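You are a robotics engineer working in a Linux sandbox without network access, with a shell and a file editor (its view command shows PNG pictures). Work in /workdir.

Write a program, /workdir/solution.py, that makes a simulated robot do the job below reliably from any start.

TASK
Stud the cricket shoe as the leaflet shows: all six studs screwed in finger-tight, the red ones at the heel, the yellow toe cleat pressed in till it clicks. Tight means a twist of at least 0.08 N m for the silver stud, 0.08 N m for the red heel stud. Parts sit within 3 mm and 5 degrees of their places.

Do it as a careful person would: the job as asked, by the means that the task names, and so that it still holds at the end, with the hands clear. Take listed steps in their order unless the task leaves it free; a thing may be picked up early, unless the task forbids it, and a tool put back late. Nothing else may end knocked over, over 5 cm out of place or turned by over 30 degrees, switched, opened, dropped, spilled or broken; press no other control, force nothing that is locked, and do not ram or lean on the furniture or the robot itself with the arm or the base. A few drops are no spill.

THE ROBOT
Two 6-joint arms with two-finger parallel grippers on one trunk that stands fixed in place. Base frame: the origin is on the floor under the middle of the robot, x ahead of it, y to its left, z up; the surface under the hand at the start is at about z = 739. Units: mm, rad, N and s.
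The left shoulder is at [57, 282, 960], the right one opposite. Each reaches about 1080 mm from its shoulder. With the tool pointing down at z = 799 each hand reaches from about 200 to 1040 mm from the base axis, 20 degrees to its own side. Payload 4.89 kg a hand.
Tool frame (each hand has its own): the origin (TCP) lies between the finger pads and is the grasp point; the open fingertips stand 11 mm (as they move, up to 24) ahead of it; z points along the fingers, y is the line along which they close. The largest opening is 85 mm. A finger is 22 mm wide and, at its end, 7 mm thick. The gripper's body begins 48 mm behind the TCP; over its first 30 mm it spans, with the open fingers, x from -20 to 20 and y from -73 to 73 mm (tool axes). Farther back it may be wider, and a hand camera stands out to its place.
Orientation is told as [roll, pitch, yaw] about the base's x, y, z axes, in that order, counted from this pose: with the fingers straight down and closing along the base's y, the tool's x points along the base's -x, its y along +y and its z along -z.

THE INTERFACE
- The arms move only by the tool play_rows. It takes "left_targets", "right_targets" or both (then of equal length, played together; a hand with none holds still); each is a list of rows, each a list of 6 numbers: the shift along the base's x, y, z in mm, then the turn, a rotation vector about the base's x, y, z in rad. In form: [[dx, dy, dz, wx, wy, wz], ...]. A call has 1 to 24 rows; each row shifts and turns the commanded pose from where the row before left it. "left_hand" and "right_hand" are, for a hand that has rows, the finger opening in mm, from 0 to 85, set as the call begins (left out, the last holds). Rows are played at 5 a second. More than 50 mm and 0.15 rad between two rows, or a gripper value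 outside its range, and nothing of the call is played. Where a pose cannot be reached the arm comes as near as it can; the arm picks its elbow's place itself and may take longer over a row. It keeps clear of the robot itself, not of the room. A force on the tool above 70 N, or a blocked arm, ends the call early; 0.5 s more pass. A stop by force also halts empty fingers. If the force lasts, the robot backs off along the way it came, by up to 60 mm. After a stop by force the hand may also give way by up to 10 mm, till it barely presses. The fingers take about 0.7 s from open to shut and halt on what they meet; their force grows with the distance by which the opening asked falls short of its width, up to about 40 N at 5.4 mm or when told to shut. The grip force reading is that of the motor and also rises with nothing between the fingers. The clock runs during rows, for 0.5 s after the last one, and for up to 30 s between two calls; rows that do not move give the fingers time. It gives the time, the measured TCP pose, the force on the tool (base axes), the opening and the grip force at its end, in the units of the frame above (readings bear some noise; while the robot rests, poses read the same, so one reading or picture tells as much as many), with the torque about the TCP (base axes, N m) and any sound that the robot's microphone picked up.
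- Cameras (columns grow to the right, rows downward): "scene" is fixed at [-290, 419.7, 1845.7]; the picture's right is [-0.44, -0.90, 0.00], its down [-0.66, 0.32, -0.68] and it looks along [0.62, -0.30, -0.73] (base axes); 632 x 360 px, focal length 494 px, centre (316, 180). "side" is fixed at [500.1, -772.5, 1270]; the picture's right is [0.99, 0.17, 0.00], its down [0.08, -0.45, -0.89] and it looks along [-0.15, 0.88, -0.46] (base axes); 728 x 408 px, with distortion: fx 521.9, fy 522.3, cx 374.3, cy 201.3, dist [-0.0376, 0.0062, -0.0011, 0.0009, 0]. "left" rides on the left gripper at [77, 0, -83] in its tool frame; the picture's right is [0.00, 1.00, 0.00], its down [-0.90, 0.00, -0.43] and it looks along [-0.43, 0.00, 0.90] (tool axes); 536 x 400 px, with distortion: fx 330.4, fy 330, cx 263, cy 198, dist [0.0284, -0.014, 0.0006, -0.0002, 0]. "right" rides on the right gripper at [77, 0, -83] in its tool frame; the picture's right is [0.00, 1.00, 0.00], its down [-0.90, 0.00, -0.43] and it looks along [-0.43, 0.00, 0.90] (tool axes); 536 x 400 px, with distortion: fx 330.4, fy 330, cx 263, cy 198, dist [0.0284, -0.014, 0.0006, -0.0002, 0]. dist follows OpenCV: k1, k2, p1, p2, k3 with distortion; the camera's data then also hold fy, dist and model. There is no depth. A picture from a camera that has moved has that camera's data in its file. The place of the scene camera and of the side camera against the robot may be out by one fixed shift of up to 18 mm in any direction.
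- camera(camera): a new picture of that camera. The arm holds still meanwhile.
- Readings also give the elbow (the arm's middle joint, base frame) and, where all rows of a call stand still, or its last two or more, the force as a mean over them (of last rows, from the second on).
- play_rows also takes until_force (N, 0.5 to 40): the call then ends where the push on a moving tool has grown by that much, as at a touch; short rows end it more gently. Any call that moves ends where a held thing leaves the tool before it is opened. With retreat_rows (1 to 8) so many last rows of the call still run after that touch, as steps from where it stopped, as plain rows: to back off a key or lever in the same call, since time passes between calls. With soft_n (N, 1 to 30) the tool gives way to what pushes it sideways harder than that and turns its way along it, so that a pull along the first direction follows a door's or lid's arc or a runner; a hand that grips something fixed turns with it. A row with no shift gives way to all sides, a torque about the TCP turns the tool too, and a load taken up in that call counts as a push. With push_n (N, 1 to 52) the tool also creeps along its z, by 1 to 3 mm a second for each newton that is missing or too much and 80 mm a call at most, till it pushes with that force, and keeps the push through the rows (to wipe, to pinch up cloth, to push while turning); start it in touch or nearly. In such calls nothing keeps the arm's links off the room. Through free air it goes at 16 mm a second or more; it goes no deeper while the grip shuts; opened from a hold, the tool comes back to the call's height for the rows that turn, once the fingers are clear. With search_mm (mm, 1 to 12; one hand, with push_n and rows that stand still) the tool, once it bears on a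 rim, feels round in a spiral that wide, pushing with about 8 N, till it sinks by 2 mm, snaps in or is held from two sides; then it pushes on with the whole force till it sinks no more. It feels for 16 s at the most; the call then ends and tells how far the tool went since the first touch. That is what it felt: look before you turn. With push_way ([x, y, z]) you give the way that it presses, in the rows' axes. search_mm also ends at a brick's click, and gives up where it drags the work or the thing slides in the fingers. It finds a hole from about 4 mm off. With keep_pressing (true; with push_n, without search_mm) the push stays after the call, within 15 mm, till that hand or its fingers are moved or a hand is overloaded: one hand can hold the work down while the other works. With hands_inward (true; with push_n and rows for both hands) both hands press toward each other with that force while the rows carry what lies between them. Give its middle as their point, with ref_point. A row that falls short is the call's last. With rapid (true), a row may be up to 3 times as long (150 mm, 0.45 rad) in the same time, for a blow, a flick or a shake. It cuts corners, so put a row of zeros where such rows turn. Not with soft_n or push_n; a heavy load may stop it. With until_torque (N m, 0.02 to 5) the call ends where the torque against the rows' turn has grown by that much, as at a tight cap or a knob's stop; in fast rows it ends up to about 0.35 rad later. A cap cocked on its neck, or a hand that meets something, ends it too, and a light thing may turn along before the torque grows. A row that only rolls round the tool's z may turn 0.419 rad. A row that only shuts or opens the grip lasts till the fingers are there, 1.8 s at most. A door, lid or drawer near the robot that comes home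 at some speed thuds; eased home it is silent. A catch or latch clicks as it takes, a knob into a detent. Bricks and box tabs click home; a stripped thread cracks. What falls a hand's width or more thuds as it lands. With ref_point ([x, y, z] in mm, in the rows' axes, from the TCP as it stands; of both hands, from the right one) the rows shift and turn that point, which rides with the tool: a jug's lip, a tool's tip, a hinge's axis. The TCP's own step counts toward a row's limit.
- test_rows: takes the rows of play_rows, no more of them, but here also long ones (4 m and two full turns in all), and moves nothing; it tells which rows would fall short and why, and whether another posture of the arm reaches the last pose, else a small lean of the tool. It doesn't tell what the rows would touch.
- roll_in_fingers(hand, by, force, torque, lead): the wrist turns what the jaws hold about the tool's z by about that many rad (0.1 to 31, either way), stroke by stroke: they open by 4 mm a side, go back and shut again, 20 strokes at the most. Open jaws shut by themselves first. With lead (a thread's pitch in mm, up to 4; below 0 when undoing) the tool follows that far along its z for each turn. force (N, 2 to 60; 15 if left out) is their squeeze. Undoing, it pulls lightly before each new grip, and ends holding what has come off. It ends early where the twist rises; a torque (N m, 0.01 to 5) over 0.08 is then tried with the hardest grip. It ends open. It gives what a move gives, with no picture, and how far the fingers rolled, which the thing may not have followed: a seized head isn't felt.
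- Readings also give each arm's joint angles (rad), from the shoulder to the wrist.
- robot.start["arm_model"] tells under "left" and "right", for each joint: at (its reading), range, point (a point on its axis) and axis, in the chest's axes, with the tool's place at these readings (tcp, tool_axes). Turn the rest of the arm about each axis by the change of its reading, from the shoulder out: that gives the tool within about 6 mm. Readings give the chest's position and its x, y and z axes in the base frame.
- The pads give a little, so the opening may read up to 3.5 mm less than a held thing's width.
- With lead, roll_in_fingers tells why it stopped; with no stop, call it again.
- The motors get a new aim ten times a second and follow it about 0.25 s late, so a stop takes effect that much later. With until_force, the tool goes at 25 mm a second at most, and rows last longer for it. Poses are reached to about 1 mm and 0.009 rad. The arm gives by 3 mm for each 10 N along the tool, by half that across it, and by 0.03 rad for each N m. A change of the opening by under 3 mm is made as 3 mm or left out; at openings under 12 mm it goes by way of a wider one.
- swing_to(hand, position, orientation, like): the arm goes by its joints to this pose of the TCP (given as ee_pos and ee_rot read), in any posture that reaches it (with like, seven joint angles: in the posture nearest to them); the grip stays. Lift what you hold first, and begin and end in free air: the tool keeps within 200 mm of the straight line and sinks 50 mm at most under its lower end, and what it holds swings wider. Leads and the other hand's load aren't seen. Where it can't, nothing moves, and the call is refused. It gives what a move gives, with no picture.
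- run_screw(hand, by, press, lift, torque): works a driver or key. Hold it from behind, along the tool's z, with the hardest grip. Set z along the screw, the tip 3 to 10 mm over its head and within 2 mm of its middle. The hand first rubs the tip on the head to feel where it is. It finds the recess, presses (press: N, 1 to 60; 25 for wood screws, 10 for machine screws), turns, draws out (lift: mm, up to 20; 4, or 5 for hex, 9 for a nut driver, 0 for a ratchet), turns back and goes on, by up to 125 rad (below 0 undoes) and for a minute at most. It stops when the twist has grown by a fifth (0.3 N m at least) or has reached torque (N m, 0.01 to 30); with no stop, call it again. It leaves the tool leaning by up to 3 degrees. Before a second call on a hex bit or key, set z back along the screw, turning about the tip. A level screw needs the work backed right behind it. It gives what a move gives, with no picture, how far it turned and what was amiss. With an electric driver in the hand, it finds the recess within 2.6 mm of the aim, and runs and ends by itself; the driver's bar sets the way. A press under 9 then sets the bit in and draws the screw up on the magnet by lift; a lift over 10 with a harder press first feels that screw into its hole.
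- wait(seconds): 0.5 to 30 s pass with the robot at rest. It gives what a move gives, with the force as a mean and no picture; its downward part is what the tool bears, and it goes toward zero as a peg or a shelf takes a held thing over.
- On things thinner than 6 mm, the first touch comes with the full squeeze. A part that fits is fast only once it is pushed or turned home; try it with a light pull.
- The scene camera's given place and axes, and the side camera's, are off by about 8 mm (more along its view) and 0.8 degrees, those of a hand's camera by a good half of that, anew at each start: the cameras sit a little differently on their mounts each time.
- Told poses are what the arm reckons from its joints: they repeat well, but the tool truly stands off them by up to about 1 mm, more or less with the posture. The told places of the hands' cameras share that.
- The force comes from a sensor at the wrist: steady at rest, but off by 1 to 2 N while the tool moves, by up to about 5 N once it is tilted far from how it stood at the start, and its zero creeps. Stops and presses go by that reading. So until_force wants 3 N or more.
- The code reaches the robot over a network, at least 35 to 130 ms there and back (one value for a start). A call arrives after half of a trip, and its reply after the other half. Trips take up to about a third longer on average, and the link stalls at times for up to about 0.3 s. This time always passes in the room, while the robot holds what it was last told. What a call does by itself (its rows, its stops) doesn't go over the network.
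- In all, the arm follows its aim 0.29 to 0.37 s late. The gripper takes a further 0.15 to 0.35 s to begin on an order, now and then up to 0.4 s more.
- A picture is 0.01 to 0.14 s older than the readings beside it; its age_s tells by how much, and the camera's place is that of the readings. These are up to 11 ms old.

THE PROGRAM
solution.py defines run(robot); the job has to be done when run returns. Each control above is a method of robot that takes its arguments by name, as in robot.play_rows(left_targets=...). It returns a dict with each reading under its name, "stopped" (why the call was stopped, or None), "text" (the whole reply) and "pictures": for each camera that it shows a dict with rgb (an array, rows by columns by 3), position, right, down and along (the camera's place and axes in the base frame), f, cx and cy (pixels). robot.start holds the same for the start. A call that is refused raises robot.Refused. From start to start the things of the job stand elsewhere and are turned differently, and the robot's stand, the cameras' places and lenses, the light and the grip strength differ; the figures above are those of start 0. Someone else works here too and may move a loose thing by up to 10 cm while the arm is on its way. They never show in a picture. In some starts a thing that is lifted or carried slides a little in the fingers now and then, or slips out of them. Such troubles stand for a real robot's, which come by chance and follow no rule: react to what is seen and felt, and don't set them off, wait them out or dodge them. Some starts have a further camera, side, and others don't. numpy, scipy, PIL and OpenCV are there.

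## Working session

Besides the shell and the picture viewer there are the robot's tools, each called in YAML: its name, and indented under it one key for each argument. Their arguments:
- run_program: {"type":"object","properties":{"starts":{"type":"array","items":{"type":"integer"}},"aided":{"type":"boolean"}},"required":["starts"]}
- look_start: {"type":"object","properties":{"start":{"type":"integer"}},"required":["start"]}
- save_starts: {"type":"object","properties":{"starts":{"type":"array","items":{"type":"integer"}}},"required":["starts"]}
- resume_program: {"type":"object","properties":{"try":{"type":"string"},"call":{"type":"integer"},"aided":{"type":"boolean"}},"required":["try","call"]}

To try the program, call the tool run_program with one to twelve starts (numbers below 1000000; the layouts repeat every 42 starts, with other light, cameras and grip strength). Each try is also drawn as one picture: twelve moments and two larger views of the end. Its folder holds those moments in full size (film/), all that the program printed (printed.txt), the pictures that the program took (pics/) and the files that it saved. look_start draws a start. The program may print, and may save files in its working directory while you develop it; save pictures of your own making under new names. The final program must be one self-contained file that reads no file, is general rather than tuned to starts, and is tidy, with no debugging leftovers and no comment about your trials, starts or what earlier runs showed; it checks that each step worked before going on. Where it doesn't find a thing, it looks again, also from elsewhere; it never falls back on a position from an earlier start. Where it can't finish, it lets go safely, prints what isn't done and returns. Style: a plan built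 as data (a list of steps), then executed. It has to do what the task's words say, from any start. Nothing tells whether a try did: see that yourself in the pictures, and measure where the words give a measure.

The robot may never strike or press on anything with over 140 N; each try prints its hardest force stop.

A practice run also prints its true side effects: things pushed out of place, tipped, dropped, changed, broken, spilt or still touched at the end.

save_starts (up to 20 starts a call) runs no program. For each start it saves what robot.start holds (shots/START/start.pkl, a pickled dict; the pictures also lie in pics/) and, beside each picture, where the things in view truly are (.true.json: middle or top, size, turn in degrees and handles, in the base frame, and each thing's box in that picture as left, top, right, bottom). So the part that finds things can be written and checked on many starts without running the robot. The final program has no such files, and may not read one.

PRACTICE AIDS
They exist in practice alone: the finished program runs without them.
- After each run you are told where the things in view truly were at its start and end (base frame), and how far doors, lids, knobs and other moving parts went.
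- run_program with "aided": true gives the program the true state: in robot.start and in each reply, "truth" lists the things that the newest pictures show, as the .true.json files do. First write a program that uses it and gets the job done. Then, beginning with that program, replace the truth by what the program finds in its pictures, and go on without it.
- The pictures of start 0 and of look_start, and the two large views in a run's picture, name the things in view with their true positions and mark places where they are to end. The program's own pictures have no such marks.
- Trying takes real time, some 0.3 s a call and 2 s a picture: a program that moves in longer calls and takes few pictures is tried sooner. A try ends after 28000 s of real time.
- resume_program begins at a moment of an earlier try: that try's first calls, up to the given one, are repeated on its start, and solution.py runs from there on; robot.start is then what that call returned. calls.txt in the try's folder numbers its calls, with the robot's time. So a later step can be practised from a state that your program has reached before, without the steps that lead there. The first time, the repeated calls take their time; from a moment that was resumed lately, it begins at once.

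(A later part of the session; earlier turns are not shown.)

```bash
cd /workdir && cat src/b_world.py
```

```text
# ---------------------------------------------------------------- what is in the way

class Field:
    """Distance to the filled cells of a grid."""

    def __init__(self, corner, step, filled):
        self.corner, self.step = np.asarray(corner, float), step
        self.table = (ndimage.distance_transform_edt(~filled) * step).astype(np.float32)

    def __call__(self, points):
        cells = np.rint((points - self.corner) / self.step).astype(int)
        inside = np.clip(cells, 0, np.array(self.table.shape) - 1)
        above = np.maximum(cells[..., 2] - inside[..., 2], 0) * self.step
        return self.table[inside[..., 0], inside[..., 1], inside[..., 2]] + above


def shoe_field():
    x, y, z = np.ogrid[-260:230:2.5, -160:160:2.5, 0:280:2.5]
    along, half_width, underside = SHOE_SECTIONS.T
    filled = ((np.abs(y) <= np.interp(x, along, half_width, left=-1, right=-1))
              & (z >= np.interp(x, along, underside)) & (z <= SOCKET_HEIGHT - 4))
    post = (np.abs(x + 70) < 35) & (np.abs(y) < 18) & (z < 60)
    return Field((-260, -160, 0), 2.5, filled | post)


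@dataclass(eq=False)
class Part:
    """A stud or cleat. Its frame lies at its waist, with z toward the head and x across two flats."""
    kind: str
    frame: np.ndarray
    failures: int = 0
    handled: bool = False

    @property
    def centre(self):
        return place_of(self.frame)

    @property
    def axis(self):
        return self.frame[:3, 2]

    @property
    def tilt(self):
        return np.arccos(np.clip(self.axis[2], -1, 1))


class World:
    """What is known of the table and the things on it."""

    def __init__(self):
        self.shoe = None            # the shoe's frame
        self.shoe_field = shoe_field()
        self.clutter = None         # Field of the things that don't belong to the job
        self.table_edge = None      # a frame on the table's front edge, y pointing inward
        self.blocks = []            # (frame, size)
        self.parts = []             # loose studs and cleats
        self.fitted = {}            # socket name: part

    @property
    def table_z(self):
        return ROUGH_TABLE_Z + 15 if self.shoe is None else self.shoe[2, 3]

    def boxes(self):
        middle, size = STAND_PLATE
        return [(self.shoe @ pose((*middle, 0)), size)] + self.blocks

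    def room(self, points, skip=None):
        """Distance from points to the things on the table, less a margin that suits each."""
        if self.clutter is None:
            return np.where(points[..., 0] > 180, points[..., 2] - self.table_z - TALLEST_THING, 1e3)
        local = within(self.shoe, points)
        room = np.minimum(self.shoe_field(local) - 5, self.clutter(local) - 12)
        for frame, size in self.boxes():
            room = np.minimum(room, box_distance(frame, size, points) - 1)
        for part in (*self.parts, *self.fitted.values()):
            if part is not skip:
                room = np.minimum(room, norm(points - part.centre) - 13)
        return room

    def in_sight(self, eyes, target):
        """Whether the lines from the eyes to a target are free."""
        if self.shoe is None:
            return np.ones(len(eyes), bool)
        points = target + unit(eyes - target)[:, None] * np.arange(12, 260, 6.0)[:, None]
        local = within(self.shoe, points)
        room = self.shoe_field(local) - 12
        if self.clutter is not None:
            room = np.minimum(room, self.clutter(local) - 1)
        for frame, size in self.boxes():
            room = np.minimum(room, box_distance(frame, size, points) - 4)
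        return np.all((room > 0) | (norm(points - target) > norm(eyes - target)[:, None]), axis=1)


# ---------------------------------------------------------------- moving an arm

ROW_SHIFT, ROW_TURN = 42.0, 0.14
LIFT, BACK_OFF = 8.0, 35.0      # a hand leaves a place upward, then backward
OTHER = {"left": "right", "right": "left"}


def rest_pose(side):
    return pose(np.array([390.0, -500.0, 1200.0]) * mirror(side), FINGERS_DOWN)


def backed(tools, far=BACK_OFF):
    return shifted(tools, UP * LIFT - far * tools[..., :3, 2])


def lean_and_spin(tool):
    lean = swing(-UP, tool[:3, 2])
    rest = turn(lean).T @ tool[:3, :3] @ FINGERS_DOWN
    return lean, np.arctan2(rest[1, 0], rest[0, 0])


def leaning(lean, spin):
    return turn(lean) @ turn(np.multiply.outer(spin, UP)) @ FINGERS_DOWN


def rows_between(starts, ends):
    return np.concatenate([place_of(ends) - place_of(starts), turn_between(starts, ends)], axis=-1)


def moved(start, rows):
    return pose(place_of(start) + rows[..., :3], turn(rows[..., 3:]) @ start[:3, :3])


def nearest_on(way, tool):
    """The pose on a way that lies nearest to a tool pose."""
    scale = np.repeat([1, 100], 3)
    rows, rests = rows_between(way[:-1], way[1:]) * scale, rows_between(way[:-1], tool) * scale
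    done = rows * np.clip(dot(rests, rows) / (dot(rows, rows) + 1e-9), 0, 1)[:, None]
    row = norm(rests - done).argmin()
    return moved(way[row], done[row] / scale)


class Body:
    """The link to the robot, with its latest readings and what it has heard."""

    def __init__(self, robot):
        self.robot, self.readings, self.sounds = robot, robot.start, ""

    def call(self, control, **arguments):
        try:
            reply = getattr(self.robot, control)(**arguments)
        except self.robot.Refused as refusal:
            raise Trouble(f"{control} was refused: {refusal}") from refusal
        if "left_ee_pos" in reply:
            self.readings = reply
        self.sounds += str(reply.get("heard", ""))
        return reply

    def tool(self, side):
        axes = Rotation.from_euler("xyz", self.readings[f"{side}_ee_rot"]).as_matrix() @ FINGERS_DOWN
        return pose(self.readings[f"{side}_ee_pos"], axes)


class Arm:
    def __init__(self, body, world, side):
        self.body, self.world, self.side = body, world, side
        self.mount_error = np.eye(4)    # where the camera truly sits, in its told frame
        self.shoe = None                # the shoe's frame as this arm reckons it
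        self.table_colour = None        # as this hand's camera sees it
        self.aim = self.tool            # the commanded pose, from which the next row counts
        self.is_down = False            # whether the fingertips are down at the table or a socket
        self.load = None                # the part between the fingers, in the tool's frame
        self.random = np.random.default_rng(1)

    @property
    def tool(self):
        return self.body.tool(self.side)

    @property
    def opening(self):
        return self.reading("gripper_width")

    def reading(self, name):
        return np.asarray(self.body.readings[f"{self.side}_{name}"], float)

    # What can be reached.

    def at_ease(self, tools):
        """Whether poses are reached with some travel left in every joint."""
        joints, _, reachable = solve_arm(self.side, tools)
        return reachable & np.all(np.abs(joints[..., None] - JOINT_RANGE).min(axis=-1) > JOINT_RESERVE, axis=-1)

    def effort(self, tools, start=None):
        """Roughly how many seconds the way to each pose takes."""
        start = self.tool if start is None else start
        change = solve_arm(self.side, tools)[0] - solve_arm(self.side, start)[0]
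        return 0.2 * np.maximum(np.abs(change).max(axis=-1) / ROW_TURN,
                                norm(place_of(tools) - place_of(start)) / ROW_SHIFT)

    def room(self, tools, opening, skip=None, fingertips=True):
        """The least room that hand and arm have at each pose, once the other arm is parked."""
        shape = hand_shape(opening)
        return self.room_for(shape if fingertips else shape[shape[:, 3] > 0], tools, rest_pose(OTHER[self.side]), skip)

    def room_now(self, tools):
        """The same as things stand, with what the hand holds."""
        shape = hand_shape(self.opening)
        shape = np.vstack([shape, (*self.load.centre, 13)]) if self.load else shape
        return self.room_for(shape, tools, self.body.tool(OTHER[self.side]))

    def room_for(self, shape, tools, idle, skip=None):
        result = np.full(len(tools), -1e3)
        _, links, reachable = solve_arm(self.side, tools)
        centres = np.concatenate([apply(tools[reachable], shape[:, :3]), links[reachable, :6]], axis=1)
        radii = np.r_[shape[:, 3], LINK_RADII[:6]]
        room = self.world.room(centres, skip) - radii
        over_table = centres[..., 2] - self.world.table_z - radii
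        room = np.minimum(room, np.where(radii > 0, over_table - 2, over_table * 30))
        bulky = radii > 20
        own = self.room_to_robot(centres[:, bulky], links[reachable], idle) - radii[bulky]
        result[reachable] = np.minimum(room.min(axis=1), own.min(axis=1))
        return result

    def room_to_robot(self, centres, links, idle):
        """Distance from balls of the hand, followed by six of the arm, to the rest of the robot."""
        balls = np.vstack([solve_arm(OTHER[self.side], idle)[1], apply(idle, [(0, 0, -30), (0, 0, -120)])])
        room = (norm(centres[:, :, None] - balls) - np.r_[LINK_RADII, 80, 100] - 25).min(axis=2)
        for frame, size in TRUNK:
            room = np.minimum(room, box_distance(frame, size, centres) - 15)
        to_links = norm(centres[:, :, None] - links[:, None]) - LINK_RADII
        room = np.minimum(room, to_links[:, :, 9] - 10)
        room[:, :-3] = np.minimum(room[:, :-3], to_links[:, :-3, 8] - 5)
        room[:, :-6] = np.minimum(room[:, :-6], to_links[:, :-6, 3:6].min(axis=2))
        return room

    # Finding a way.

    def leg(self, start, end, needed):
        """Row poses of a straight way between two poses, slow where it is tight; None if it is blocked."""
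        (lean0, spin0), (lean1, spin1) = lean_and_spin(start), lean_and_spin(end)
        short = wrap(spin1 - spin0)
        for spin in (short, short - np.copysign(2 * np.pi, short)):
            rows = int(np.ceil(max(norm(place_of(end) - place_of(start)) / ROW_SHIFT,
                                   np.hypot(norm(lean1 - lean0), spin) / ROW_TURN, 1)))
            while True:
                t = np.linspace(0, 1, 3 * rows + 1)
                poses = pose(place_of(start) + np.outer(t, place_of(end) - place_of(start)),
                             leaning(lean0 + np.outer(t, lean1 - lean0), spin0 + t * spin))
                if norm(turn_between(poses[:-3:3], poses[3::3])).max() <= ROW_TURN + 0.005:
                    break
                rows += 1
            joints = solve_arm(self.side, poses)[0]
            if np.abs(np.diff(joints, axis=0)).max() < 0.3:
                room = self.room_now(poses[1:-1])
                if np.all(room >= needed(poses[1:-1])):
                    return list(poses[(np.arange(len(poses)) % 3 == 0) | np.r_[False, room < 16, False]][1:])
        return None

    def route(self, goal, margin):
        """Row poses of a free way to the goal, the quickest through scattered way points; or None."""
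        start = self.aim
        ends = np.array([start, goal])
        tight = np.maximum(self.room_now(ends), -20) - 1.5

        def needed(poses):
            away = norm(place_of(poses)[:, None] - place_of(ends))
            return np.minimum((tight + away * margin / 180).min(axis=1), margin)

        direct = self.leg(start, goal, needed)
        if direct:
            return direct
        points = self.way_points(start, goal)
        nodes = np.concatenate([ends, points[self.room_now(points) >= needed(points)][:70]])
        time = self.effort(nodes[:, None], nodes[None]) + 0.4
        time += norm(place_of(nodes)[:, None] - place_of(nodes)) / 400
        ways, queue = {0: []}, [(time[0, n] + time[n, 1], time[0, n], n, 0) for n in range(2, len(nodes))]
        heapq.heapify(queue)
        while queue:
            _, spent, node, previous = heapq.heappop(queue)
            leg = None if node in ways else self.leg(nodes[previous], nodes[node], needed)
            if leg and node == 1:
                return ways[previous] + leg
            if leg:
                ways[node] = ways[previous] + leg + leg[-1:]
                for following in set(range(len(nodes))) - set(ways):
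                    total = spent + time[node, following]
                    heapq.heappush(queue, (total + time[following, 1], total, following, node))
        return None

    def way_points(self, start, goal, count=240):
        (lean0, spin0), (lean1, spin1) = lean_and_spin(start), lean_and_spin(goal)
        random = self.random
        t = np.clip(random.uniform(-0.5, 1.5, (count, 1)), 0, 1)
        wild = random.uniform(0, 1, (count, 1)) ** 2
        places = place_of(start) + t * (place_of(goal) - place_of(start))
        places += np.outer(random.uniform(0, 280, count), UP)
        places += wild * random.uniform((-260, -160, 0), (120, 160, 100), (count, 3))
        leans = (lean0 + t * (lean1 - lean0)) * (1 - wild)
        spins = np.where(t[:, 0] < 0.5, spin0, spin1) + wild[:, 0] * random.uniform(-1.5, 1.5, count)
        backed = [shifted(end, way * far) for end in (start, goal)
                  for way in (UP, -end[:3, 2]) for far in (50, 120, 200)]
        return np.concatenate([backed, pose(places, leaning(leans, spins))])

    # Moving.

    def follow(self, poses, **options):
        """Moves through poses, one to a row; gives the reason if that was stopped."""
        for first in range(0, len(poses), 24):
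            way = np.array([self.aim, *poses[first:first + 24]])
            way[:, :3, 3] = place_of(way).round(1)      # the robot takes shifts in tenths of a mm
            options[f"{self.side}_targets"] = rows_between(way[:-1], way[1:]).tolist()
            stopped = self.body.call("play_rows", **options)["stopped"]
            self.aim = nearest_on(way, self.tool) if stopped else way[-1]
            if stopped:
                return stopped
        return None

    def grip(self, opening):
        self.follow([self.aim], **{f"{self.side}_hand": float(opening)})
        return self.opening

    def travel(self, goal):
        way = self.route(goal, 22.0) or self.route(goal, 10.0) or self.route(goal, 2.0)
        if not way:
            raise Trouble(f"the {self.side} hand has no free way")
        stopped = self.follow(way + [goal])
        if stopped or norm(place_of(self.tool) - place_of(goal)) > 4:
            self.aim = self.tool
            raise Trouble(f"the {self.side} hand did not get to its aim: {stopped}")
        self.aim = moved(self.aim, 0.25 * rows_between(self.aim, self.tool))   # keeps the reckoning from drifting

    def glide(self, goal, step=12.0, **options):
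        """A straight move in rows of the given length."""
        row = rows_between(self.aim, goal)
        count = int(np.ceil(max(norm(row[:3]) / step, norm(row[3:]) / ROW_TURN, 1)))
        return self.follow([*moved(self.aim, np.outer(np.arange(1, count + 1) / count, row)), goal], **options)

    def come_down(self, goal, beyond=0.0):
        """Goes to just over a goal and feels its way down; tells whether it touched something."""
        self.is_down = True
        if self.glide(shifted(goal, UP * LIFT), until_force=6):
            raise Trouble(f"the {self.side} hand met something on its way in")
        return bool(self.glide(shifted(goal, -UP * beyond), 0.8, until_force=3.5))

    def withdraw(self):
        self.follow([shifted(self.aim, UP * 2)] + [backed(self.aim, BACK_OFF * k / 3) for k in (0, 0, 1, 2, 3)])
        self.is_down = False

    def release(self):
        """Lets go of the part and backs off. Gives the part as it was left."""
        part, self.load = self.load, None
        part.frame = self.tool @ part.frame
        self.grip(self.opening + 11)
        self.withdraw()
        return part

    def feel(self, point):
        """The force on the resting tool and its torque about a point, as a mean of some readings."""
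        samples = []
        for _ in range(3):
            self.body.call("wait", seconds=0.5)
            force = self.reading("mean force")
            samples.append([force, self.reading("torque") + np.cross(place_of(self.tool) - point, force) / 1000])
        return np.mean(samples, axis=0)

    def look(self):
        view = View(self.body.call("camera", camera=self.side)["pictures"][self.side], self.tool, self.opening)
        view.frame = view.told @ self.mount_error
        return view

    def park(self):
        if norm(place_of(self.tool) - place_of(rest_pose(self.side))) > 10:
            self.travel(rest_pose(self.side))

    def viewpoints(self, target, distances, steepest=0.9):
        """Free tool poses from which the camera sees the target, and the directions of view."""
        slant, bearing, roll, distance = grid(np.linspace(0.08, steepest, 5), np.arange(12) * np.pi / 6,
                                              np.arange(12) * np.pi / 6, distances).T
        axes = leaning(slant[:, None] * heading(bearing), roll)
        sight = axes[:, :, 2]
        cameras = pose(target - sight * distance[:, None], axes @ turn((-0.1, 0, 0)))
        tools = cameras @ np.linalg.inv(CAMERA_MOUNT)
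        room = self.room(tools, self.opening)
        good = self.at_ease(tools) & self.world.in_sight(place_of(cameras), target)
        good &= room > (30 if np.sum(good & (room > 30)) > 60 else 15)
        return tools[good], sight[good]
```

```bash
cd /workdir && cat src/c_shoe.py src/d_survey.py src/e_pose.py
```

```text
# ---------------------------------------------------------------- finding the shoe

def blueness(view):
    rgb = cv2.GaussianBlur(view.rgb, (0, 0), 0.7)
    return rgb[..., 2] - rgb[..., :2].max(axis=2), rgb.sum(axis=2) + 20


def spot_shoe(view):
    """The shoe's rough frame from the pattern of blue patches on its sole, or None."""
    blue, brightness = blueness(view)
    model = np.array([complex(*xy) for xy in (*SOCKETS.values(), SHANK_PATCH)])
    first, second = np.array([(a, b) for a, b in combinations(range(len(model)), 2)
                              if abs(model[a] - model[b]) > 80]).T
    best_score, best = 5.5, None
    for threshold in (0.03, 0.06, 0.1):
        mask = ndimage.binary_fill_holes(ndimage.binary_opening(blue > threshold * brightness))
        _, _, stats, middles = cv2.connectedComponentsWithStats(mask.astype(np.uint8))
        largest = 1 + np.argsort(-stats[1:, cv2.CC_STAT_AREA])[:30]
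        if len(largest) < 6:
            continue
        spots = view.on_level(middles[largest], ROUGH_TABLE_Z + SOCKET_HEIGHT - 4) @ (1, 1j, 0)
        for one, other in permutations(spots, 2):
            scales = (one - other) / (model[first] - model[second])
            for k in np.flatnonzero(np.abs(np.abs(scales) - 1) < 0.08):
                origin = one - scales[k] * model[first[k]]
                misses = np.abs((origin + scales[k] * model)[:, None] - spots).min(axis=1)
                score = np.exp(-(misses / 7) ** 2).sum()
                if score > best_score:
                    best_score = score
                    best = yawed((origin.real, origin.imag, ROUGH_TABLE_Z), np.angle(scales[k]))
    return best


def socket_pixel(view, guess, search):
    """The pixel of the middle of an empty socket that lies within `search` mm of a guess."""
    step = 0.25
    points = guess + square(search + 10, step)
    red, _, blue = np.moveaxis(cv2.GaussianBlur(view.sample(view.rgb, points), (0, 0), 1.5), 2, 0)
    tint = (blue - red) / (blue + red + 20)
    radius = np.hypot(*np.ogrid[-40:41, -40:41]) * step
    ring = np.select([radius < 4.7, radius < 10.5], [-2.0, 1.0]).astype(np.float32)
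    row, column = np.unravel_index(cv2.matchTemplate(tint, ring, cv2.TM_CCOEFF).argmax(), np.subtract(tint.shape, 80))
    tint, points = (a[row:row + 81, column:column + 81] for a in (tint, points))
    rim, hole = tint[(radius > 6.8) & (radius < 7.6)], tint[radius < 3.5]
    contrast = np.median(rim) - np.median(hole)
    if contrast < 0.15 or np.percentile(rim, 2) - np.percentile(hole, 50) < 0.6 * contrast:
        return None
    weight = np.clip((np.median(rim) - tint) / contrast - 0.25, 0, 0.4) * (radius < 7.2)
    return view.project(np.tensordot(weight, points, 2) / weight.sum())


def finger_edge(views, ends):
    """A pixel on an edge of the open fingers, and the direction across that edge."""
    a, b = views[0].project(apply(views[0].tool, ends))
    across, offsets = unit(b - a)[::-1] * (1, -1), np.linspace(-5, 5, 41)
    pixels = np.float32(np.linspace(a, b, 9)[:, None] + np.outer(offsets, across))
    profile = np.mean([cv2.remap(view.rgb, pixels, None, cv2.INTER_LINEAR) for view in views], axis=(0, 1, 3))
    slope = np.abs(np.gradient(profile))
    return (a + b) / 2 + across * np.average(offsets, weights=np.maximum(slope - 0.4 * slope.max(), 1e-6)), across


def calibrate(views, shoe):
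    """The camera's error on its mount and the shoe's frame, from views of the sockets and fingers."""
    def adopt(x):
        mount = pose(x[:3], turn(x[3:6]))
        for view in views:
            view.frame = view.told @ mount
        return mount, shoe @ yawed(x[6:9], x[9])

    def misses(x):
        sockets = apply(adopt(x)[1], SOCKET_POINTS)
        fingers = views[0].project(apply(views[0].tool, FINGER_EDGES.mean(axis=1)))
        return np.r_[np.ravel([view.project(sockets[k]) - pixel for view, k, pixel in seen]),
                     [3 * (expected - pixel) @ across for expected, (pixel, across) in zip(fingers, edges)]]

    x, edges = np.zeros(10), []
    for search in (20, 3, 2):
        sockets = apply(adopt(x)[1], SOCKET_POINTS)
        seen = [(view, k, socket_pixel(view, socket, search)) for view in views for k, socket in enumerate(sockets)]
        seen = [sighting for sighting in seen if sighting[2] is not None]
        if len(seen) < 3 * len(views):
            raise Trouble("too few sockets are seen")
        x = least_squares(lambda x: np.r_[misses(x), x[:3] * 0.05, x[3:6] * 40], x,
                          loss="soft_l1", f_scale=0.4, x_scale="jac").x
        adopt(x)
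        edges = [finger_edge(views, ends) for ends in FINGER_EDGES]
    if np.median(np.abs(misses(x))) > 0.6:
        raise Trouble("the views of the sockets do not agree")
    return adopt(x)


# ---------------------------------------------------------------- surveying the table

def ramp(value, none, full):
    return np.clip((value - none) / (full - none), 0, 1)


def chroma(view):
    """Per pixel: log red over green, log green, log blue over green."""
    logs = np.log(cv2.GaussianBlur(view.rgb, (0, 0), 0.8) + 5)
    return logs - logs[..., 1:2] * np.float32((1, 0, 1))


def table_chroma(views, shoe):
    """The commonest colour on the table in front of the shoe."""
    points = apply(shoe, grid(range(-280, 280, 8), range(-250, -70, 8), [0]))[None]
    seen = np.vstack([view.sample(chroma(view), points)[0] for view in views])
    seen = seen[seen[:, 1] > 3.4]
    alike = norm(seen[::40, None, ::2] - seen[:, ::2]) < 0.05
    return seen[alike[alike.sum(axis=1).argmax()]].mean(axis=0)


def blot(mask, pixels):
    cv2.fillConvexPoly(mask, cv2.convexHull(np.rint(pixels).astype(np.int32)), 0)


def interpret(view, table, shoe):
    """Sorts a view's pixels by what they show, and marks those that hand and shoe leave clear."""
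    red, light, blue = np.moveaxis(chroma(view) - np.float32(table), 2, 0)
    view.shows = {
        "table": ramp(np.hypot(red * 1.3, blue), 0.09, 0.06) * ramp(light, -0.95, -0.8),
        "wood": ramp(red, 0.1, 0.22) * ramp(red, 0.75, 0.55) * ramp(blue + red, -0.35, -0.15),
        "red": ramp(red, 0.55, 1.1),
        "deep red": ramp(red, 1.05, 1.3),
        "yellow": ramp(red, 0.05, 0.15) * ramp(red, 0.6, 0.5) * ramp(blue + red, -0.12, -0.36),
        "silver": ramp(blue, 0.03, 0.1) * ramp(abs(red - 0.06), 0.18, 0.12) * ramp(light, -0.6, -0.3),
    }
    clear = np.ones(light.shape, np.uint8)
    ends = np.vstack([np.eye(3), -np.eye(3)])
    for sign in (1, -1):
        finger = hand_shape(view.opening)
        finger = finger[(sign * finger[:, 1] > 0) & (finger[:, 2] > -60)]
        outline = (finger[:, None, :3] + finger[:, None, 3:] * ends * (1, 0.4, 1)).reshape(-1, 3)
        blot(clear, view.project(apply(view.tool, outline)))
    for pair in zip(SHOE_SECTIONS, SHOE_SECTIONS[1:]):
        corners = apply(shoe, [(x, sign * y, z) for x, half, under in pair for sign in (1, -1)
                               for y, z in ((0.75 * half, under), (half, 125), (half, SOCKET_HEIGHT))])
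        if np.any(within(view.frame, corners)[:, 2] > 20):
            blot(clear, view.project(corners))
    view.clear = cv2.erode(clear, np.ones((7, 7), np.uint8), borderValue=0).astype(np.float32)
    return view


def vote(views, colour, points):
    """The share of the views with a clear sight that show a colour at the points."""
    clear = np.array([view.sample(view.clear, points) for view in views])
    shown = np.array([view.sample(view.shows[colour], points) for view in views])
    return (shown * clear).sum(axis=0) / (clear.sum(axis=0) + 0.1)


def table_points(shoe, step, height):
    xs, ys = np.arange(-440, 440, step), np.arange(-330, 260, step)
    return apply(shoe, grid(xs, ys, [height])).reshape(len(xs), len(ys), 3)


def fit_block(views, frame, size):
    """Moves a block's frame till its outline matches the views. Also gives its share of wood."""
    ground = place_of(frame) + square(size[0] / 2 + 30, 2.0)
    wood, lines = [], []
    for view in views:
        climb = place_of(view.frame) - ground
        line = ground + np.multiply.outer(np.linspace(0, size[2], 4), climb / climb[..., 2:])
        telling = view.sample(view.clear * (1 - np.maximum(view.shows["red"], view.shows["yellow"])), ground) > 0.9
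        telling &= outline_distance(frame, size, line).min(axis=0) < 14
        wood.append(view.sample(view.shows["wood"], ground)[telling])
        lines.append(line[:, telling])
    wood, lines = np.concatenate(wood), np.concatenate(lines, axis=1)

    def cover(x):
        return ramp(outline_distance(frame @ yawed((x[0], x[1], 0), x[2]), size, lines).min(axis=0), 2.5, -2.5)

    x = least_squares(lambda x: np.r_[cover(x) - wood, x * (0.5, 0.5, 20)], np.zeros(3),
                      x_scale=(3, 3, 0.05), max_nfev=15, ftol=1e-4).x
    return frame @ yawed((x[0], x[1], 0), x[2]), (cover(x) @ wood + 50) / (cover(x).sum() + 50)


def find_blocks(views, shoe):
    step = 2.0
    points = table_points(shoe, step, BLOCK_HEIGHT)
    wood = np.float32(ramp(vote(views, "wood", points), 0.5, 0.9))
    best = []
    for length, yaw in product(BLOCK_LENGTHS, np.arange(0, np.pi, np.pi / 45)):
        size = (length, BLOCK_WIDTH, BLOCK_HEIGHT)
        distance = outline_distance(yawed((0, 0, 0), yaw), size, square(100, step))
        inside, around = distance < -1, (distance > 2) & (distance < 9)
        match = cv2.filter2D(wood, -1, inside / inside.sum() - 0.5 * around / around.sum(), borderType=cv2.BORDER_CONSTANT)
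        middle = points[np.unravel_index(match.argmax(), match.shape)] - UP * BLOCK_HEIGHT
        best.append((match.max(), pose(middle, shoe[:3, :3] @ turn(yaw * UP)), size))
    blocks = []
    for match, frame, size in sorted(best, key=lambda entry: -entry[0]):
        if match > 0.7 and all(size != known and box_distance(other, known, place_of(frame)) > 10 for other, known in blocks):
            blocks.append((fit_block(views, frame, size)[0], size))
    return blocks


def front_edge(cells, mask):
    """A frame on the straight front edge of a mask, with y pointing into it, and the edge's span."""
    edge = cells[np.arange(len(cells)), mask.argmax(axis=1)][mask.any(axis=1)]
    lines = [yawed(a, np.arctan2(b[1] - a[1], b[0] - a[0])) for a, b in combinations(edge[::2], 2)]
    line = max(lines, key=lambda line: ramp(abs(within(line, edge)[:, 1]), 12, 4).sum())
    along, off, _ = within(line, edge).T
    return line, (along[abs(off) < 12].min(), along[abs(off) < 12].max())


def map_clutter(views, world):
    """Space that other things may fill, since no view sees the table through it, and the table's edge."""
    step, corner = 8.0, np.array([-600.0, -440.0, 4.0])
    cells = corner + step * grid(range(151), range(110), [0]).reshape(151, 110, 3)
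    ground = apply(world.shoe, cells)
    bare = [cv2.erode(view.shows["table"], np.ones((2, 2))) * view.clear for view in views]

    def seen_through(height):
        return np.any([view.sample(mask, ground + UP * height) > 0.8 for view, mask in zip(views, bare)], axis=0)

    filled = ~seen_through(0)
    seen = np.any([view.sample(view.clear, ground) > 0.8 for view in views], axis=0)
    table_edge, _ = front_edge(ground, ndimage.binary_opening(~filled, np.ones((3, 3))))
    filled &= within(table_edge, ground)[..., 1] > 1.5 * step
    filled &= world.shoe_field(cells + UP * (SOCKET_HEIGHT - 20)) > np.where(seen, 30, 130)
    for frame, size in world.boxes():
        filled &= outline_distance(frame, size, ground) > 12
    for _, part in part_like_spots(views, world, 0.5):
        filled &= norm((ground - part.centre)[..., :2]) > 20
    labels, _ = ndimage.label(ndimage.binary_opening(filled, np.ones((2, 2))))
    filled = (labels > 0) & (np.bincount(labels.ravel())[labels] > 8)
    layers, overhang = [filled], ndimage.binary_dilation(filled, iterations=2)
    for height in np.arange(step, TALLEST_THING, step):
        layers.append(ndimage.binary_dilation(layers[-1]) & overhang & ~seen_through(height))
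    layers = np.dstack(layers)

    paper = filled & (vote(views, "silver", ground) > 0.3) & (cells[..., 1] > 0) & (abs(cells[..., 0]) < 280)
    if paper.any(axis=1).sum() > 30:
        foot, (first, last) = front_edge(ground, paper)
        along, behind, _ = np.moveaxis(within(foot, ground), 2, 0)
        leaflet = (along > first - 40) & (along < last + 40) & (behind > -35)
        layers[leaflet] = np.arange(layers.shape[2]) * step < LEAFLET_SLOPE * (behind[leaflet, None] + 4)
    return Field(corner, step, layers), table_edge


def part_like_spots(views, world, least):
    """Spots of the size and colour of a part, as (score, part), the clearest first."""
    points = table_points(world.shoe, 2.0, 10)
    for frame, size in world.boxes():
        points[..., 2] += (size[2] - 2) * ramp(outline_distance(frame, size, points), 2, -8)
    off_bolts = norm(points[:, :, None] - apply(world.boxes()[0][0], PLATE_BOLTS)).min(axis=2) > 11
    spots = []
    for kind, colour in (("silver", "silver"), ("red", "deep red"), ("yellow", "yellow")):
        share = vote(views, colour, points) * (off_bolts | (kind != "silver"))
        score = ndimage.gaussian_filter(share, 2) - 1.3 * ndimage.gaussian_filter(share, 9)
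        peaks = (score == ndimage.maximum_filter(score, 9)) & (score > least)
        spots += [(value, Part(kind, pose(place))) for value, place in zip(score[peaks], points[peaks])]
    return sorted(spots, key=lambda spot: -spot[0])


def spot_parts(views, world):
    """The parts that the views show on the table, with rough places, the clearest first."""
    return [part for _, part in part_like_spots(views, world, 0.27)
            if within(world.table_edge, part.centre)[1] > 0
            and world.clutter(within(world.shoe, part.centre) * (1, 1, 0)) > 14]


# ---------------------------------------------------------------- how a part lies

FLATS = heading(np.arange(3) * np.pi / 3)


def depth_in_part(shape, points):
    """How deep points of a part's frame lie inside it; below zero outside."""
    height, depth = points[..., 2] + WAIST, -np.inf
    for k, (low, high, low_radius, high_radius) in enumerate(shape.pieces):
        if shape.threaded and k == 2:
            side = low_radius * np.cos(np.pi / 6) - np.abs(points @ FLATS.T).max(axis=-1)
        else:
            side = np.interp(height, (low, high), (low_radius, high_radius)) - np.hypot(points[..., 0], points[..., 1])
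        depth = np.maximum(depth, np.minimum(side, np.minimum(height - low, high - height) + 0.1))
    return depth


def part_edges(shape, sights):
    """Short pieces of the edges seen from directions in the part's frame: middles and spans."""
    ends = []
    beside = np.arctan2(sights[:, 1], sights[:, 0])[:, None] + (np.pi / 2, -np.pi / 2)
    around = np.linspace(0, 2 * np.pi, 25) + np.zeros((len(sights), 1))
    rims = set()
    for k, (low, high, low_radius, high_radius) in enumerate(shape.pieces):
        six_sided = shape.threaded and k == 2
        rims |= {(low, low_radius, six_sided), (high, high_radius, six_sided)}
        t = np.linspace(0, 1, 2 + int((high - low) / 2))[:, None]
        lines = (heading(around[:, 2::4] if six_sided else beside)[:, :, None] * (low_radius + t * (high_radius - low_radius))
                 + UP * (low + t * (high - low)))
        ends.append([part.reshape(len(sights), -1, 3) for part in (lines[:, :, :-1], lines[:, :, 1:])])
    for height, radius, six_sided in sorted(rims):
        scale = np.cos(np.pi / 6) / np.cos(wrap(around, np.pi / 3)) if six_sided else np.ones_like(around)
        rim = (heading(around) * radius * scale[..., None] + UP * height)[:, ::1 if radius > 4 else 3]
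        ends.append([rim[:, :-1], rim[:, 1:]])
    first, last = np.concatenate(ends, axis=2) - UP * WAIST
    middles = (first + last) / 2
    hidden = np.any([depth_in_part(shape, middles + sights[:, None] * far) > 0.15
                     for far in (0.7, 1.6, 3, 4.5, 6.5, 9, 12)], axis=0)
    return middles, (last - first) * ~hidden[..., None]


@lru_cache
def part_outline(kind):
    """Points on all edges of a part, in its frame."""
    return part_edges(SHAPES[kind], UP[None])[0][0]


def edge_directions(view, blur):
    """Per pixel, the direction across an edge as a doubled angle, with a length from 0 to 1."""
    planes = cv2.GaussianBlur(np.log(view.rgb + 25), (0, 0), 0.6)
    light = planes.mean(axis=2, keepdims=True)
    planes = np.dstack([light, 1.5 * cv2.GaussianBlur(planes - light, (0, 0), 0.8)])
    dx, dy = (cv2.Scharr(planes, cv2.CV_32F, *order) / 32 for order in ((1, 0), (0, 1)))
    power = (dx * dx + dy * dy).sum(axis=2)
    scale = 0.5 * power + 0.5 * cv2.dilate(power, np.ones((3, 3))) + 8 * np.median(power) + 1e-4
    field = np.dstack([(dx * dx - dy * dy).sum(axis=2), 2 * (dx * dy).sum(axis=2)]) / scale[..., None]
    return cv2.GaussianBlur(field, (0, 0), blur)


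def outline_in(view, shape, frames):
    """For each frame, the part's edges in a picture: pixels, and doubled directions weighted by length."""
    sights = unit(np.einsum("ni,nij->nj", place_of(view.frame) - place_of(frames), frames[:, :3, :3]))
    middles, spans = part_edges(shape, sights)
    first, last = (view.project(apply(frames, middles + side * spans)) for side in (-0.5, 0.5))
    span = (last - first) @ (1, 1j) * norm(place_of(view.frame) - place_of(frames[0])) / view.lens[0, 0]
    doubled = -span * span / (np.abs(span) + 1e-9)
    return np.float32(first + last) / 2, np.dstack([doubled.real, doubled.imag])


def agreement(views, fields, shape, frames):
    """How well the edges of a part at each of the frames agree with those in the views."""
    total = length = 0
    for view, field in zip(views, fields):
        pixels, weights = outline_in(view, shape, frames)
        total += dot(cv2.remap(field, pixels, None, cv2.INTER_LINEAR), weights).sum(axis=1)
        length += norm(weights).sum(axis=1)
    return total / np.sqrt(length * 150 * len(views))


def polish(views, fields, shape, frame, spread, rounds=7):
    """The best frame near a first guess, by a random search that narrows; and its score."""
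    random, spread = np.random.default_rng(0), np.array(spread, float)
    for _ in range(rounds):
        steps = random.normal(size=(20, 6)) * spread
        steps = np.vstack([steps, -steps])
        scores = agreement(views, fields, shape, pose(place_of(frame) + steps[:, :3], turn(steps[:, 3:]) @ frame[:3, :3]))
        step = np.average(steps[np.argsort(scores)[-8:]], axis=0, weights=np.arange(1, 9))
        frame = pose(place_of(frame) + step[:3], turn(step[3:]) @ frame[:3, :3])
        spread *= 0.8
    return frame, agreement(views, fields, shape, frame[None])[0]


def colour_overlap(views, part):
    """How well a coloured part's silhouettes and the patches of its colour cover each other."""
    shape, both, either = SHAPES[part.kind], 0, 1
    circle = heading(np.arange(18) * np.pi / 9)
    for view in views:
        sight = unit(part.centre - place_of(view.frame))
        screen = pose(part.centre, turn(swing(UP, -sight)))
        points = square(17, 0.25)
        outside = np.ones(points.shape[:2], np.uint8)
        for low, high, low_radius, high_radius in shape.pieces[int(shape.threaded):]:
            rims = np.vstack([circle * low_radius + UP * low, circle * high_radius + UP * high]) - UP * WAIST
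            blot(outside, (within(screen, apply(part.frame, rims))[:, 1::-1] + 17) * 4)
        shown = view.sample(view.shows[part.kind], apply(screen, points))
        both, either = both + np.minimum(shown, 1 - outside).sum(), either + np.maximum(shown, 1 - outside).sum()
    return both / either


def meeting_point(views, pixels, guess):
    """Where the rays through one pixel of each view come closest, for many sets of pixels."""
    matrix, vector = 1e-3 * np.eye(3), 1e-3 * guess
    for view, spots in zip(views, pixels):
        rays = view.rays(spots)
        across = np.eye(3) - rays[:, :, None] * rays[:, None]
        matrix, vector = matrix + across, vector + across @ place_of(view.frame)
    return np.linalg.solve(matrix, vector[..., None])[..., 0]


def fit_part(views, kind, guess, table_z):
    """The frame of a part that lies within a few mm of a guess, and how well it matches."""
    shape = SHAPES[kind]
    angles = [(yaw, tilt, spin) for tilt in np.r_[shape.resting_tilts, np.radians([18, 60, 78, 152])]
              for yaw in np.arange(0, 2 * np.pi if np.sin(tilt) > 0.1 else np.pi / 3, np.pi / 15)
              for spin in ((0, np.pi / 6) if shape.threaded and 0 < tilt < 1.2 else (0,))]
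    frames = pose(guess, Rotation.from_euler("ZYZ", angles).as_matrix())
    shifts, spots = np.float32(grid(range(-12, 13), range(-12, 13))), []
    coarse, fine = ([edge_directions(view, blur) for view in views] for blur in (0.9, 0.4))
    for view, field in zip(views, coarse):
        best = [np.argmax(cv2.remap(field, pixels[shown] + shifts[:, None], None, cv2.INTER_NEAREST)
                          .reshape(len(shifts), -1) @ weights[shown].ravel())
                for pixels, weights in zip(*outline_in(view, shape, frames)) for shown in [norm(weights) > 0]]
        spots.append(view.project(guess) + shifts[best])
    frames[:, :3, 3] = meeting_point(views, spots, guess)
    scores, results = agreement(views, coarse, shape, frames), []
    for _ in range(8):
        frame = frames[scores.argmax()]
        scores[frames[:, :3, 2] @ frame[:3, 2] > 0.96] = -1
        frame, score = polish(views, fine, shape, frame, (0.25, 0.25, 0.5, 0.06, 0.06, 0.06))
        unrest = np.abs(shape.resting_tilts - Part(kind, frame).tilt).min()
        gap = abs(apply(frame, part_outline(kind))[:, 2].min() - table_z)
        score *= 1 if kind == "silver" else colour_overlap(views, Part(kind, frame)) ** 3
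        results.append((score * (1 - 0.07 * ramp(unrest, 0.06, 0.2) - 0.15 * ramp(gap, 1.2, 3)), frame))
    return polish(views, fine, shape, max(results, key=lambda result: result[0])[1], (0.12, 0.12, 0.3, 0.03, 0.03, 0.03))


def at_rest(part):
    """The part's frame with its tilt set to the resting tilt that lies within the error of sight."""
    tilts = SHAPES[part.kind].resting_tilts
    change = tilts[np.abs(tilts - part.tilt).argmin()] - part.tilt
    if abs(change) > 0.14:
        return part.frame
    return pose(part.centre, turn(unit(np.cross(UP, part.axis)) * change) @ part.frame[:3, :3])


def track(view, part, reach):
    """How far a view shows a part from its frame, across the line of sight; and how well it matches."""
    eye = place_of(view.frame)
    distance = norm(part.centre - eye)
    pixels, weights = (rows[0] for rows in outline_in(view, SHAPES[part.kind], part.frame[None]))
    shifts = np.float32(square(reach, reach / 50)[..., :2].reshape(-1, 2) * view.lens[0, 0] / distance)
    edges = cv2.remap(edge_directions(view, 0.5), pixels + shifts[:, None], None, cv2.INTER_LINEAR)
    match = edges.reshape(len(shifts), -1) @ weights.ravel() / norm(weights).sum()
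    return eye + view.rays(view.project(part.centre) + shifts[match.argmax()])[0] * distance - part.centre, match.max()
```

```bash
cd /workdir && cat src/f_plan.py src/g_fasten.py
```

```text
# ---------------------------------------------------------------- choosing how to move a part

LEANS = np.radians(np.linspace(-63, 63, 37))    # of the hand, about the line along which it closes
YAWS = np.arange(72) * np.pi / 36
SEATED = 6.0                                    # height of a fitted part's waist over its socket
STROKE_OPENING = 25.0

# tool: the pose that takes the part. carried, rested: the poses of tool and part when the part
# has been put down on the origin.
Grasp = namedtuple("Grasp", "cost tool width lean carried rested")
# At a socket, the hand can turn clockwise from the yaw `start` by `span`.
Stroke = namedtuple("Stroke", "cost start span")
Pick = namedtuple("Pick", "cost arm grasp opening")


def waist_height(kind, axes):
    """How high the waist of a part with these axes lies over what it rests on."""
    return -(part_outline(kind) @ axes[2]).min()


def grasps(part, closing, new_axis, leans=LEANS, on_flats=False):
    """Ways to take a part with the fingers closing along a line, and put it down with a new axis."""
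    axes = part.frame[:3, :3]
    righting = turn(swing(part.axis, new_axis))
    righting = turn(UP * np.arctan2(*(righting @ closing)[:2])) @ righting
    heights = np.array([waist_height(part.kind, axes), waist_height(part.kind, righting @ axes)])
    rested = pose(UP * heights[1], righting @ axes)
    heights[1] = SEATED + 1 if on_flats else heights[1]
    extent = part_outline(part.kind) @ (closing @ axes)
    middle = part.centre + closing * (extent.max() + extent.min()) / 2
    aside, depth = grid(np.arange(-6, 6.1, 0.25), np.arange(-0.5, 4.6, 0.25)).T
    hand = hand_shape(STROKE_OPENING)
    hand = hand[hand[:, 3] > 0] - (0, 0, TIP, 0)
    for lean in leans:
        put_axes = turn((0, lean, 0)) @ FINGERS_DOWN
        pick_axes = righting.T @ put_axes
        x, y, z = -np.array([pick_axes[2], put_axes[2]]).T[..., None]
        gap = (heights[:, None] - PAD * abs(x) + aside * x - 20 * abs(y) - depth * z).min(axis=0)
        deepest = np.clip(4.5 * np.cos(lean) - 4.7 * abs(np.sin(lean)) - 1.5, 0, 2) if on_flats else 4.5
        quality = np.minimum(depth, 3) - 0.15 * abs(aside) + 0.3 * np.minimum(gap, 3)
        quality[(gap < 0.9) | (depth > deepest)] = -np.inf
        best = quality.argmax()
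        if np.isfinite(quality[best]) and np.all(-np.hstack([x, y, z]) @ hand[:, :3].T > hand[:, 3] - 1):
            tool = pose(middle - pick_axes @ (aside[best], 0, TIP - depth[best]), pick_axes)
            cost = 8 * np.sum((1 - z) ** 2) - quality[best] + 12 * abs(closing @ part.axis)
            yield Grasp(cost, tool, np.ptp(extent), lean, rested @ np.linalg.inv(part.frame) @ tool, rested)


def lines_across(part):
    """Directions in which the fingers can close across a part's body."""
    around = heading(YAWS[::12 if SHAPES[part.kind].threaded else 4]) @ part.frame[:3, :3].T
    level = unit(np.cross(UP, part.axis))
    return [line for line in around if abs(line[2]) < 0.2] + ([level, -level] if np.sin(part.tilt) > 0.2 else [])


def standing_grasps(part):
    return [grasp for line in lines_across(part) for grasp in grasps(part, line, UP)]


def laying_grasps(part):
    """Grasps that put a part down on its side, or just as it lay."""
    lying = SHAPES[part.kind].resting_tilts[2]
    if part.tilt < lying + 0.1:
        return [grasp for line in heading(YAWS[::3] + np.arctan2(part.axis[1], part.axis[0]))
                for grasp in grasps(part, line, part.axis, LEANS[::3])]
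    return [grasp for line in lines_across(part) for sign in (1, -1)
            for grasp in grasps(part, line, turn(sign * lying * line) @ UP, LEANS[::2])]


class Planner:
    """Finds the next move that brings a part closer to being fitted in one socket."""

    def __init__(self, world, arms, socket, kind):
        self.world, self.arms, self.socket = world, arms, socket
        self.random = np.random.default_rng(2)
        seat = apply(world.shoe, [(*SOCKETS[socket], SOCKET_HEIGHT + SEATED)])[0]
        strokes = {(arm, lean): self.stroke(arm, seat, lean, SHAPES[kind].threaded)
                   for arm in arms for lean in LEANS[abs(LEANS) < 0.85]}
        least = min(stroke.cost for stroke in strokes.values())
        self.strokes = {key: stroke for key, stroke in strokes.items() if stroke.cost < least + 9}

    @staticmethod
    def stroke(arm, seat, lean, threaded):
        """The longest turn, in whole flats of a stud, that a leaning hand can make around a socket."""
        tools = yawed(seat, YAWS) @ pose(axes=turn((0, lean, 0)) @ FINGERS_DOWN) @ pose(UP * (1 - TIP))
        good = arm.at_ease(tools) & arm.at_ease(shifted(tools, UP * 35))
        good[good] = arm.room(tools[good], STROKE_OPENING, fingertips=False) > 4
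        runs = np.cumprod([np.roll(good, k) for k in range(len(good))], axis=0).sum(axis=0)
        free = (runs.max() - 1) * YAWS[1]
        span = (runs.max() - 1) // 12 * np.pi / 3 if threaded else 0.0
        if free < (1.04 if threaded else 0.5):
            return Stroke(np.inf, 0, 0)
        return Stroke(30 * abs(lean) + (8 / span if threaded else 2 / free), YAWS[runs.argmax()] - (free - span) / 2, span)

    @staticmethod
    def cramp(arm, tools, opening, skip):
        """A cost for lack of room on the way in to each pose; infinite where there is none."""
        room = np.where(arm.at_ease(tools) & arm.at_ease(backed(tools)), 20.0, -1)
        for poses in (tools, backed(tools, 0), backed(tools, BACK_OFF / 2), backed(tools)):
            good = room > 0
            room[good] = np.minimum(room[good], arm.room(poses[good], opening, skip))
        return np.where(room > 0, 30 / (np.abs(room) + 3), np.inf)

    def picks(self, part, options):
        """The grasps that each hand has room for, the best first. Failures shake up the order."""
        result = []
        for arm, gap in product(self.arms, (5.0, 2.5)):
            for width in {round(grasp.width) for grasp in options}:
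                group = [grasp for grasp in options if round(grasp.width) == width]
                cramps = self.cramp(arm, np.array([grasp.tool for grasp in group]), width + 2 * gap, part)
                cramps += self.random.uniform(0, 3 * part.failures, len(group)) - gap
                result += [Pick(grasp.cost + cramp, arm, grasp, width + 2 * gap)
                           for grasp, cramp in zip(group, cramps) if np.isfinite(cramp)]
        return sorted(result, key=lambda pick: pick.cost)

    def fitting_pick(self, part, frame):
        """The best pick, if any, from which the part, lying at a frame, goes straight into the socket."""
        there, leans = Part(part.kind, frame), {lean for _, lean in self.strokes}
        if there.tilt > 0.8:
            return None
        options = [grasp for line in lines_across(there) for grasp in grasps(there, line, UP, leans, on_flats=True)]
        picks = [pick for pick in self.picks(part, options) if (pick.arm, pick.grasp.lean) in self.strokes]
        return min(picks, key=lambda pick: pick.cost + self.strokes[pick.arm, pick.grasp.lean].cost, default=None)

    def open_ground(self, part):
        """Free spots on the table that lie apart, those with most room and near the part first."""
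        world = self.world
        spots = apply(world.shoe, grid(range(-300, 301, 15), range(-240, -79, 15), [0]))
        room = np.minimum(world.room(spots + UP * 10, part), within(world.table_edge, spots)[:, 1] - 10)
        cost = np.where(room > 24, norm(spots - part.centre) / 12 - np.minimum(room, 65), np.inf)
        while np.isfinite(cost.min()):
            spot = spots[cost.argmin()]
            cost[norm(spots - spot) < 35] = np.inf
            yield spot

    def placings(self, part, pick, spot):
        """Frames on a spot onto which the picked part can be put down, the best first."""
        frames = yawed(spot, YAWS[::3])
        tools = frames @ pick.grasp.carried
        cost = self.cramp(pick.arm, tools, pick.grasp.width + 12, part) + 0.5 * pick.arm.effort(tools, pick.grasp.tool)
        return frames[np.argsort(cost)[:np.isfinite(cost).sum()]]

    def restaging(self, part, options, useful, tries):
        """A pick, and a frame on the table at which it can leave the part to good use; or None."""
        picks = self.picks(part, options)
        picks = [pick for k, pick in enumerate(picks) if sum(other.arm is pick.arm for other in picks[:k]) in (0, 1, 4)]
        for spot, pick in product(self.open_ground(part) if picks else [], picks):
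            for frame in self.placings(part, pick, spot)[:tries] @ pick.grasp.rested:
                if useful(part, frame):
                    return pick, frame
        return None

    def standing_move(self, part, frame):
        """Stands the part, which lies at a frame, where it can be picked for fitting."""
        return self.restaging(part, standing_grasps(Part(part.kind, frame)), self.fitting_pick, 2)

    def laying_move(self, part):
        """Lays the part where it can be stood up, even if it rolls a little."""
        def roomy(part, frame):
            return all(self.standing_move(part, pose(place_of(frame), turn(yaw * UP) @ frame[:3, :3]))
                       for yaw in (0, -0.3, 0.3))
        return self.restaging(part, laying_grasps(part), roomy, 24)


# ---------------------------------------------------------------- screwing and pressing

LEAD = 0.8 / (2 * np.pi)    # how far a stud sinks for each rad
THREAD_ANGLE = 12 * np.pi   # a stud is home after about so much
TIGHT = 0.16                # N m: finger-tight with a good margin
HARDEST_PRESS = 50.0


class Screwing:
    """Turns the held stud, whose stem stands in its socket, clockwise till it is tight."""

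    def __init__(self, arm, mouth, span):
        self.arm, self.span = arm, span
        self.mouth = mouth + (place_of(arm.tool @ arm.load.frame) - mouth) * (0.5, 0.5, 0)
        self.start = pose(place_of(arm.tool) - self.mouth, arm.aim[:3, :3])
        self.earlier = 0.0      # how far the stud was turned before this stroke

    @property
    def angle(self):
        """How far the hand is turned from the start of its stroke."""
        return (0.3 - turn_between(self.start, self.arm.aim)[2]) % (2 * np.pi) - 0.3

    @property
    def turned(self):
        return self.earlier + self.angle

    def turn(self, by, step, **options):
        angles = self.angle + np.linspace(0, by, int(abs(by) / step) + 2)[1:]
        sunk = LEAD * np.clip(self.earlier + angles, self.turned, THREAD_ANGLE + 2)
        return self.arm.follow(yawed(self.mouth - np.outer(sunk, UP), -angles) @ self.start,
                               rapid=step > ROW_TURN, **options)

    def shut(self):
        if self.arm.grip(0) < 12:
            raise Trouble("the stud is gone from its socket")

    def reach_back(self):
        """Lets go, turns back by whole flats and takes hold again."""
        back = (self.angle + 0.05) // (np.pi / 3) * np.pi / 3
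        self.arm.grip(STROKE_OPENING)
        self.turn(-back, self.quick)
        self.earlier += back
        self.shut()

    @property
    def quick(self):
        """The turn in a row while the thread runs free; less where a leaning hand swings wide."""
        return 0.4 - 0.4 * norm(self.start[:2, 2])

    def holds(self):
        """Tries with a light pull whether the thread has taken."""
        arm, aim = self.arm, self.arm.aim
        arm.follow([aim] * 2)
        before = arm.reading("mean force")[2]
        arm.follow([shifted(aim, UP * lift) for lift in (1, 2, 3, 3, 3, 3)])
        pull, rise = before - arm.reading("mean force")[2], arm.tool[2, 3] - aim[2, 3]
        arm.glide(aim, 1.5)
        return pull > 2 and rise < 1.7

    def tighten(self):
        """Turns on in small steps till the twist is enough; tells whether it got there."""
        self.arm.grip(STROKE_OPENING)
        slack = self.arm.feel(self.mouth)[1, 2]
        self.shut()
        for _ in range(12):
            if self.arm.feel(self.mouth)[1, 2] - slack > TIGHT:
                return True
            self.turn(0.02, 0.03)
        return False

    def run(self):
        arm = self.arm
        self.turn(min(self.span, 2 * np.pi / 3), 0.12, until_torque=0.2)
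        if not self.holds():
            raise Trouble("the stud's thread did not take")
        while self.turned < 1.5 * THREAD_ANGLE:
            if self.angle > self.span - 0.04:
                self.reach_back()
            free = THREAD_ANGLE - 2.5 - self.turned
            if free > 0.1:
                stopped = self.turn(min(self.span - self.angle, free), self.quick, until_torque=0.15)
            else:
                stopped = self.turn(self.span - self.angle, 0.05, until_torque=0.08)
            if stopped and self.tighten():
                say("TIGHT after", round(self.turned, 2), "height", place_of(arm.tool @ arm.load.frame) - self.mouth)
                return arm.release()
        raise Trouble("the stud does not get tight")


def press_home(arm, mouth):
    """Presses the held cleat into its socket, harder and harder till it clicks."""
    start, along = arm.aim, arm.aim[:3, 2]
    down = unit(-UP - along * along[2])     # the arm yields more along the tool than across it
    arm.body.sounds = ""
    for depth in range(3, 31, 3):
        arm.glide(shifted(start, down * depth), 1.0)
        if "snap" in arm.body.sounds or "click" in arm.body.sounds or arm.reading("force")[2] > HARDEST_PRESS:
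            break
    say("PRESSED", arm.body.sounds, arm.reading("force"), place_of(arm.tool @ arm.load.frame) - mouth)
    arm.glide(shifted(arm.aim, down * 3), 1.0)
    arm.glide(pose(place_of(arm.tool) + UP * 0.5, start[:3, :3]), 2.0)
    return arm.release()
```

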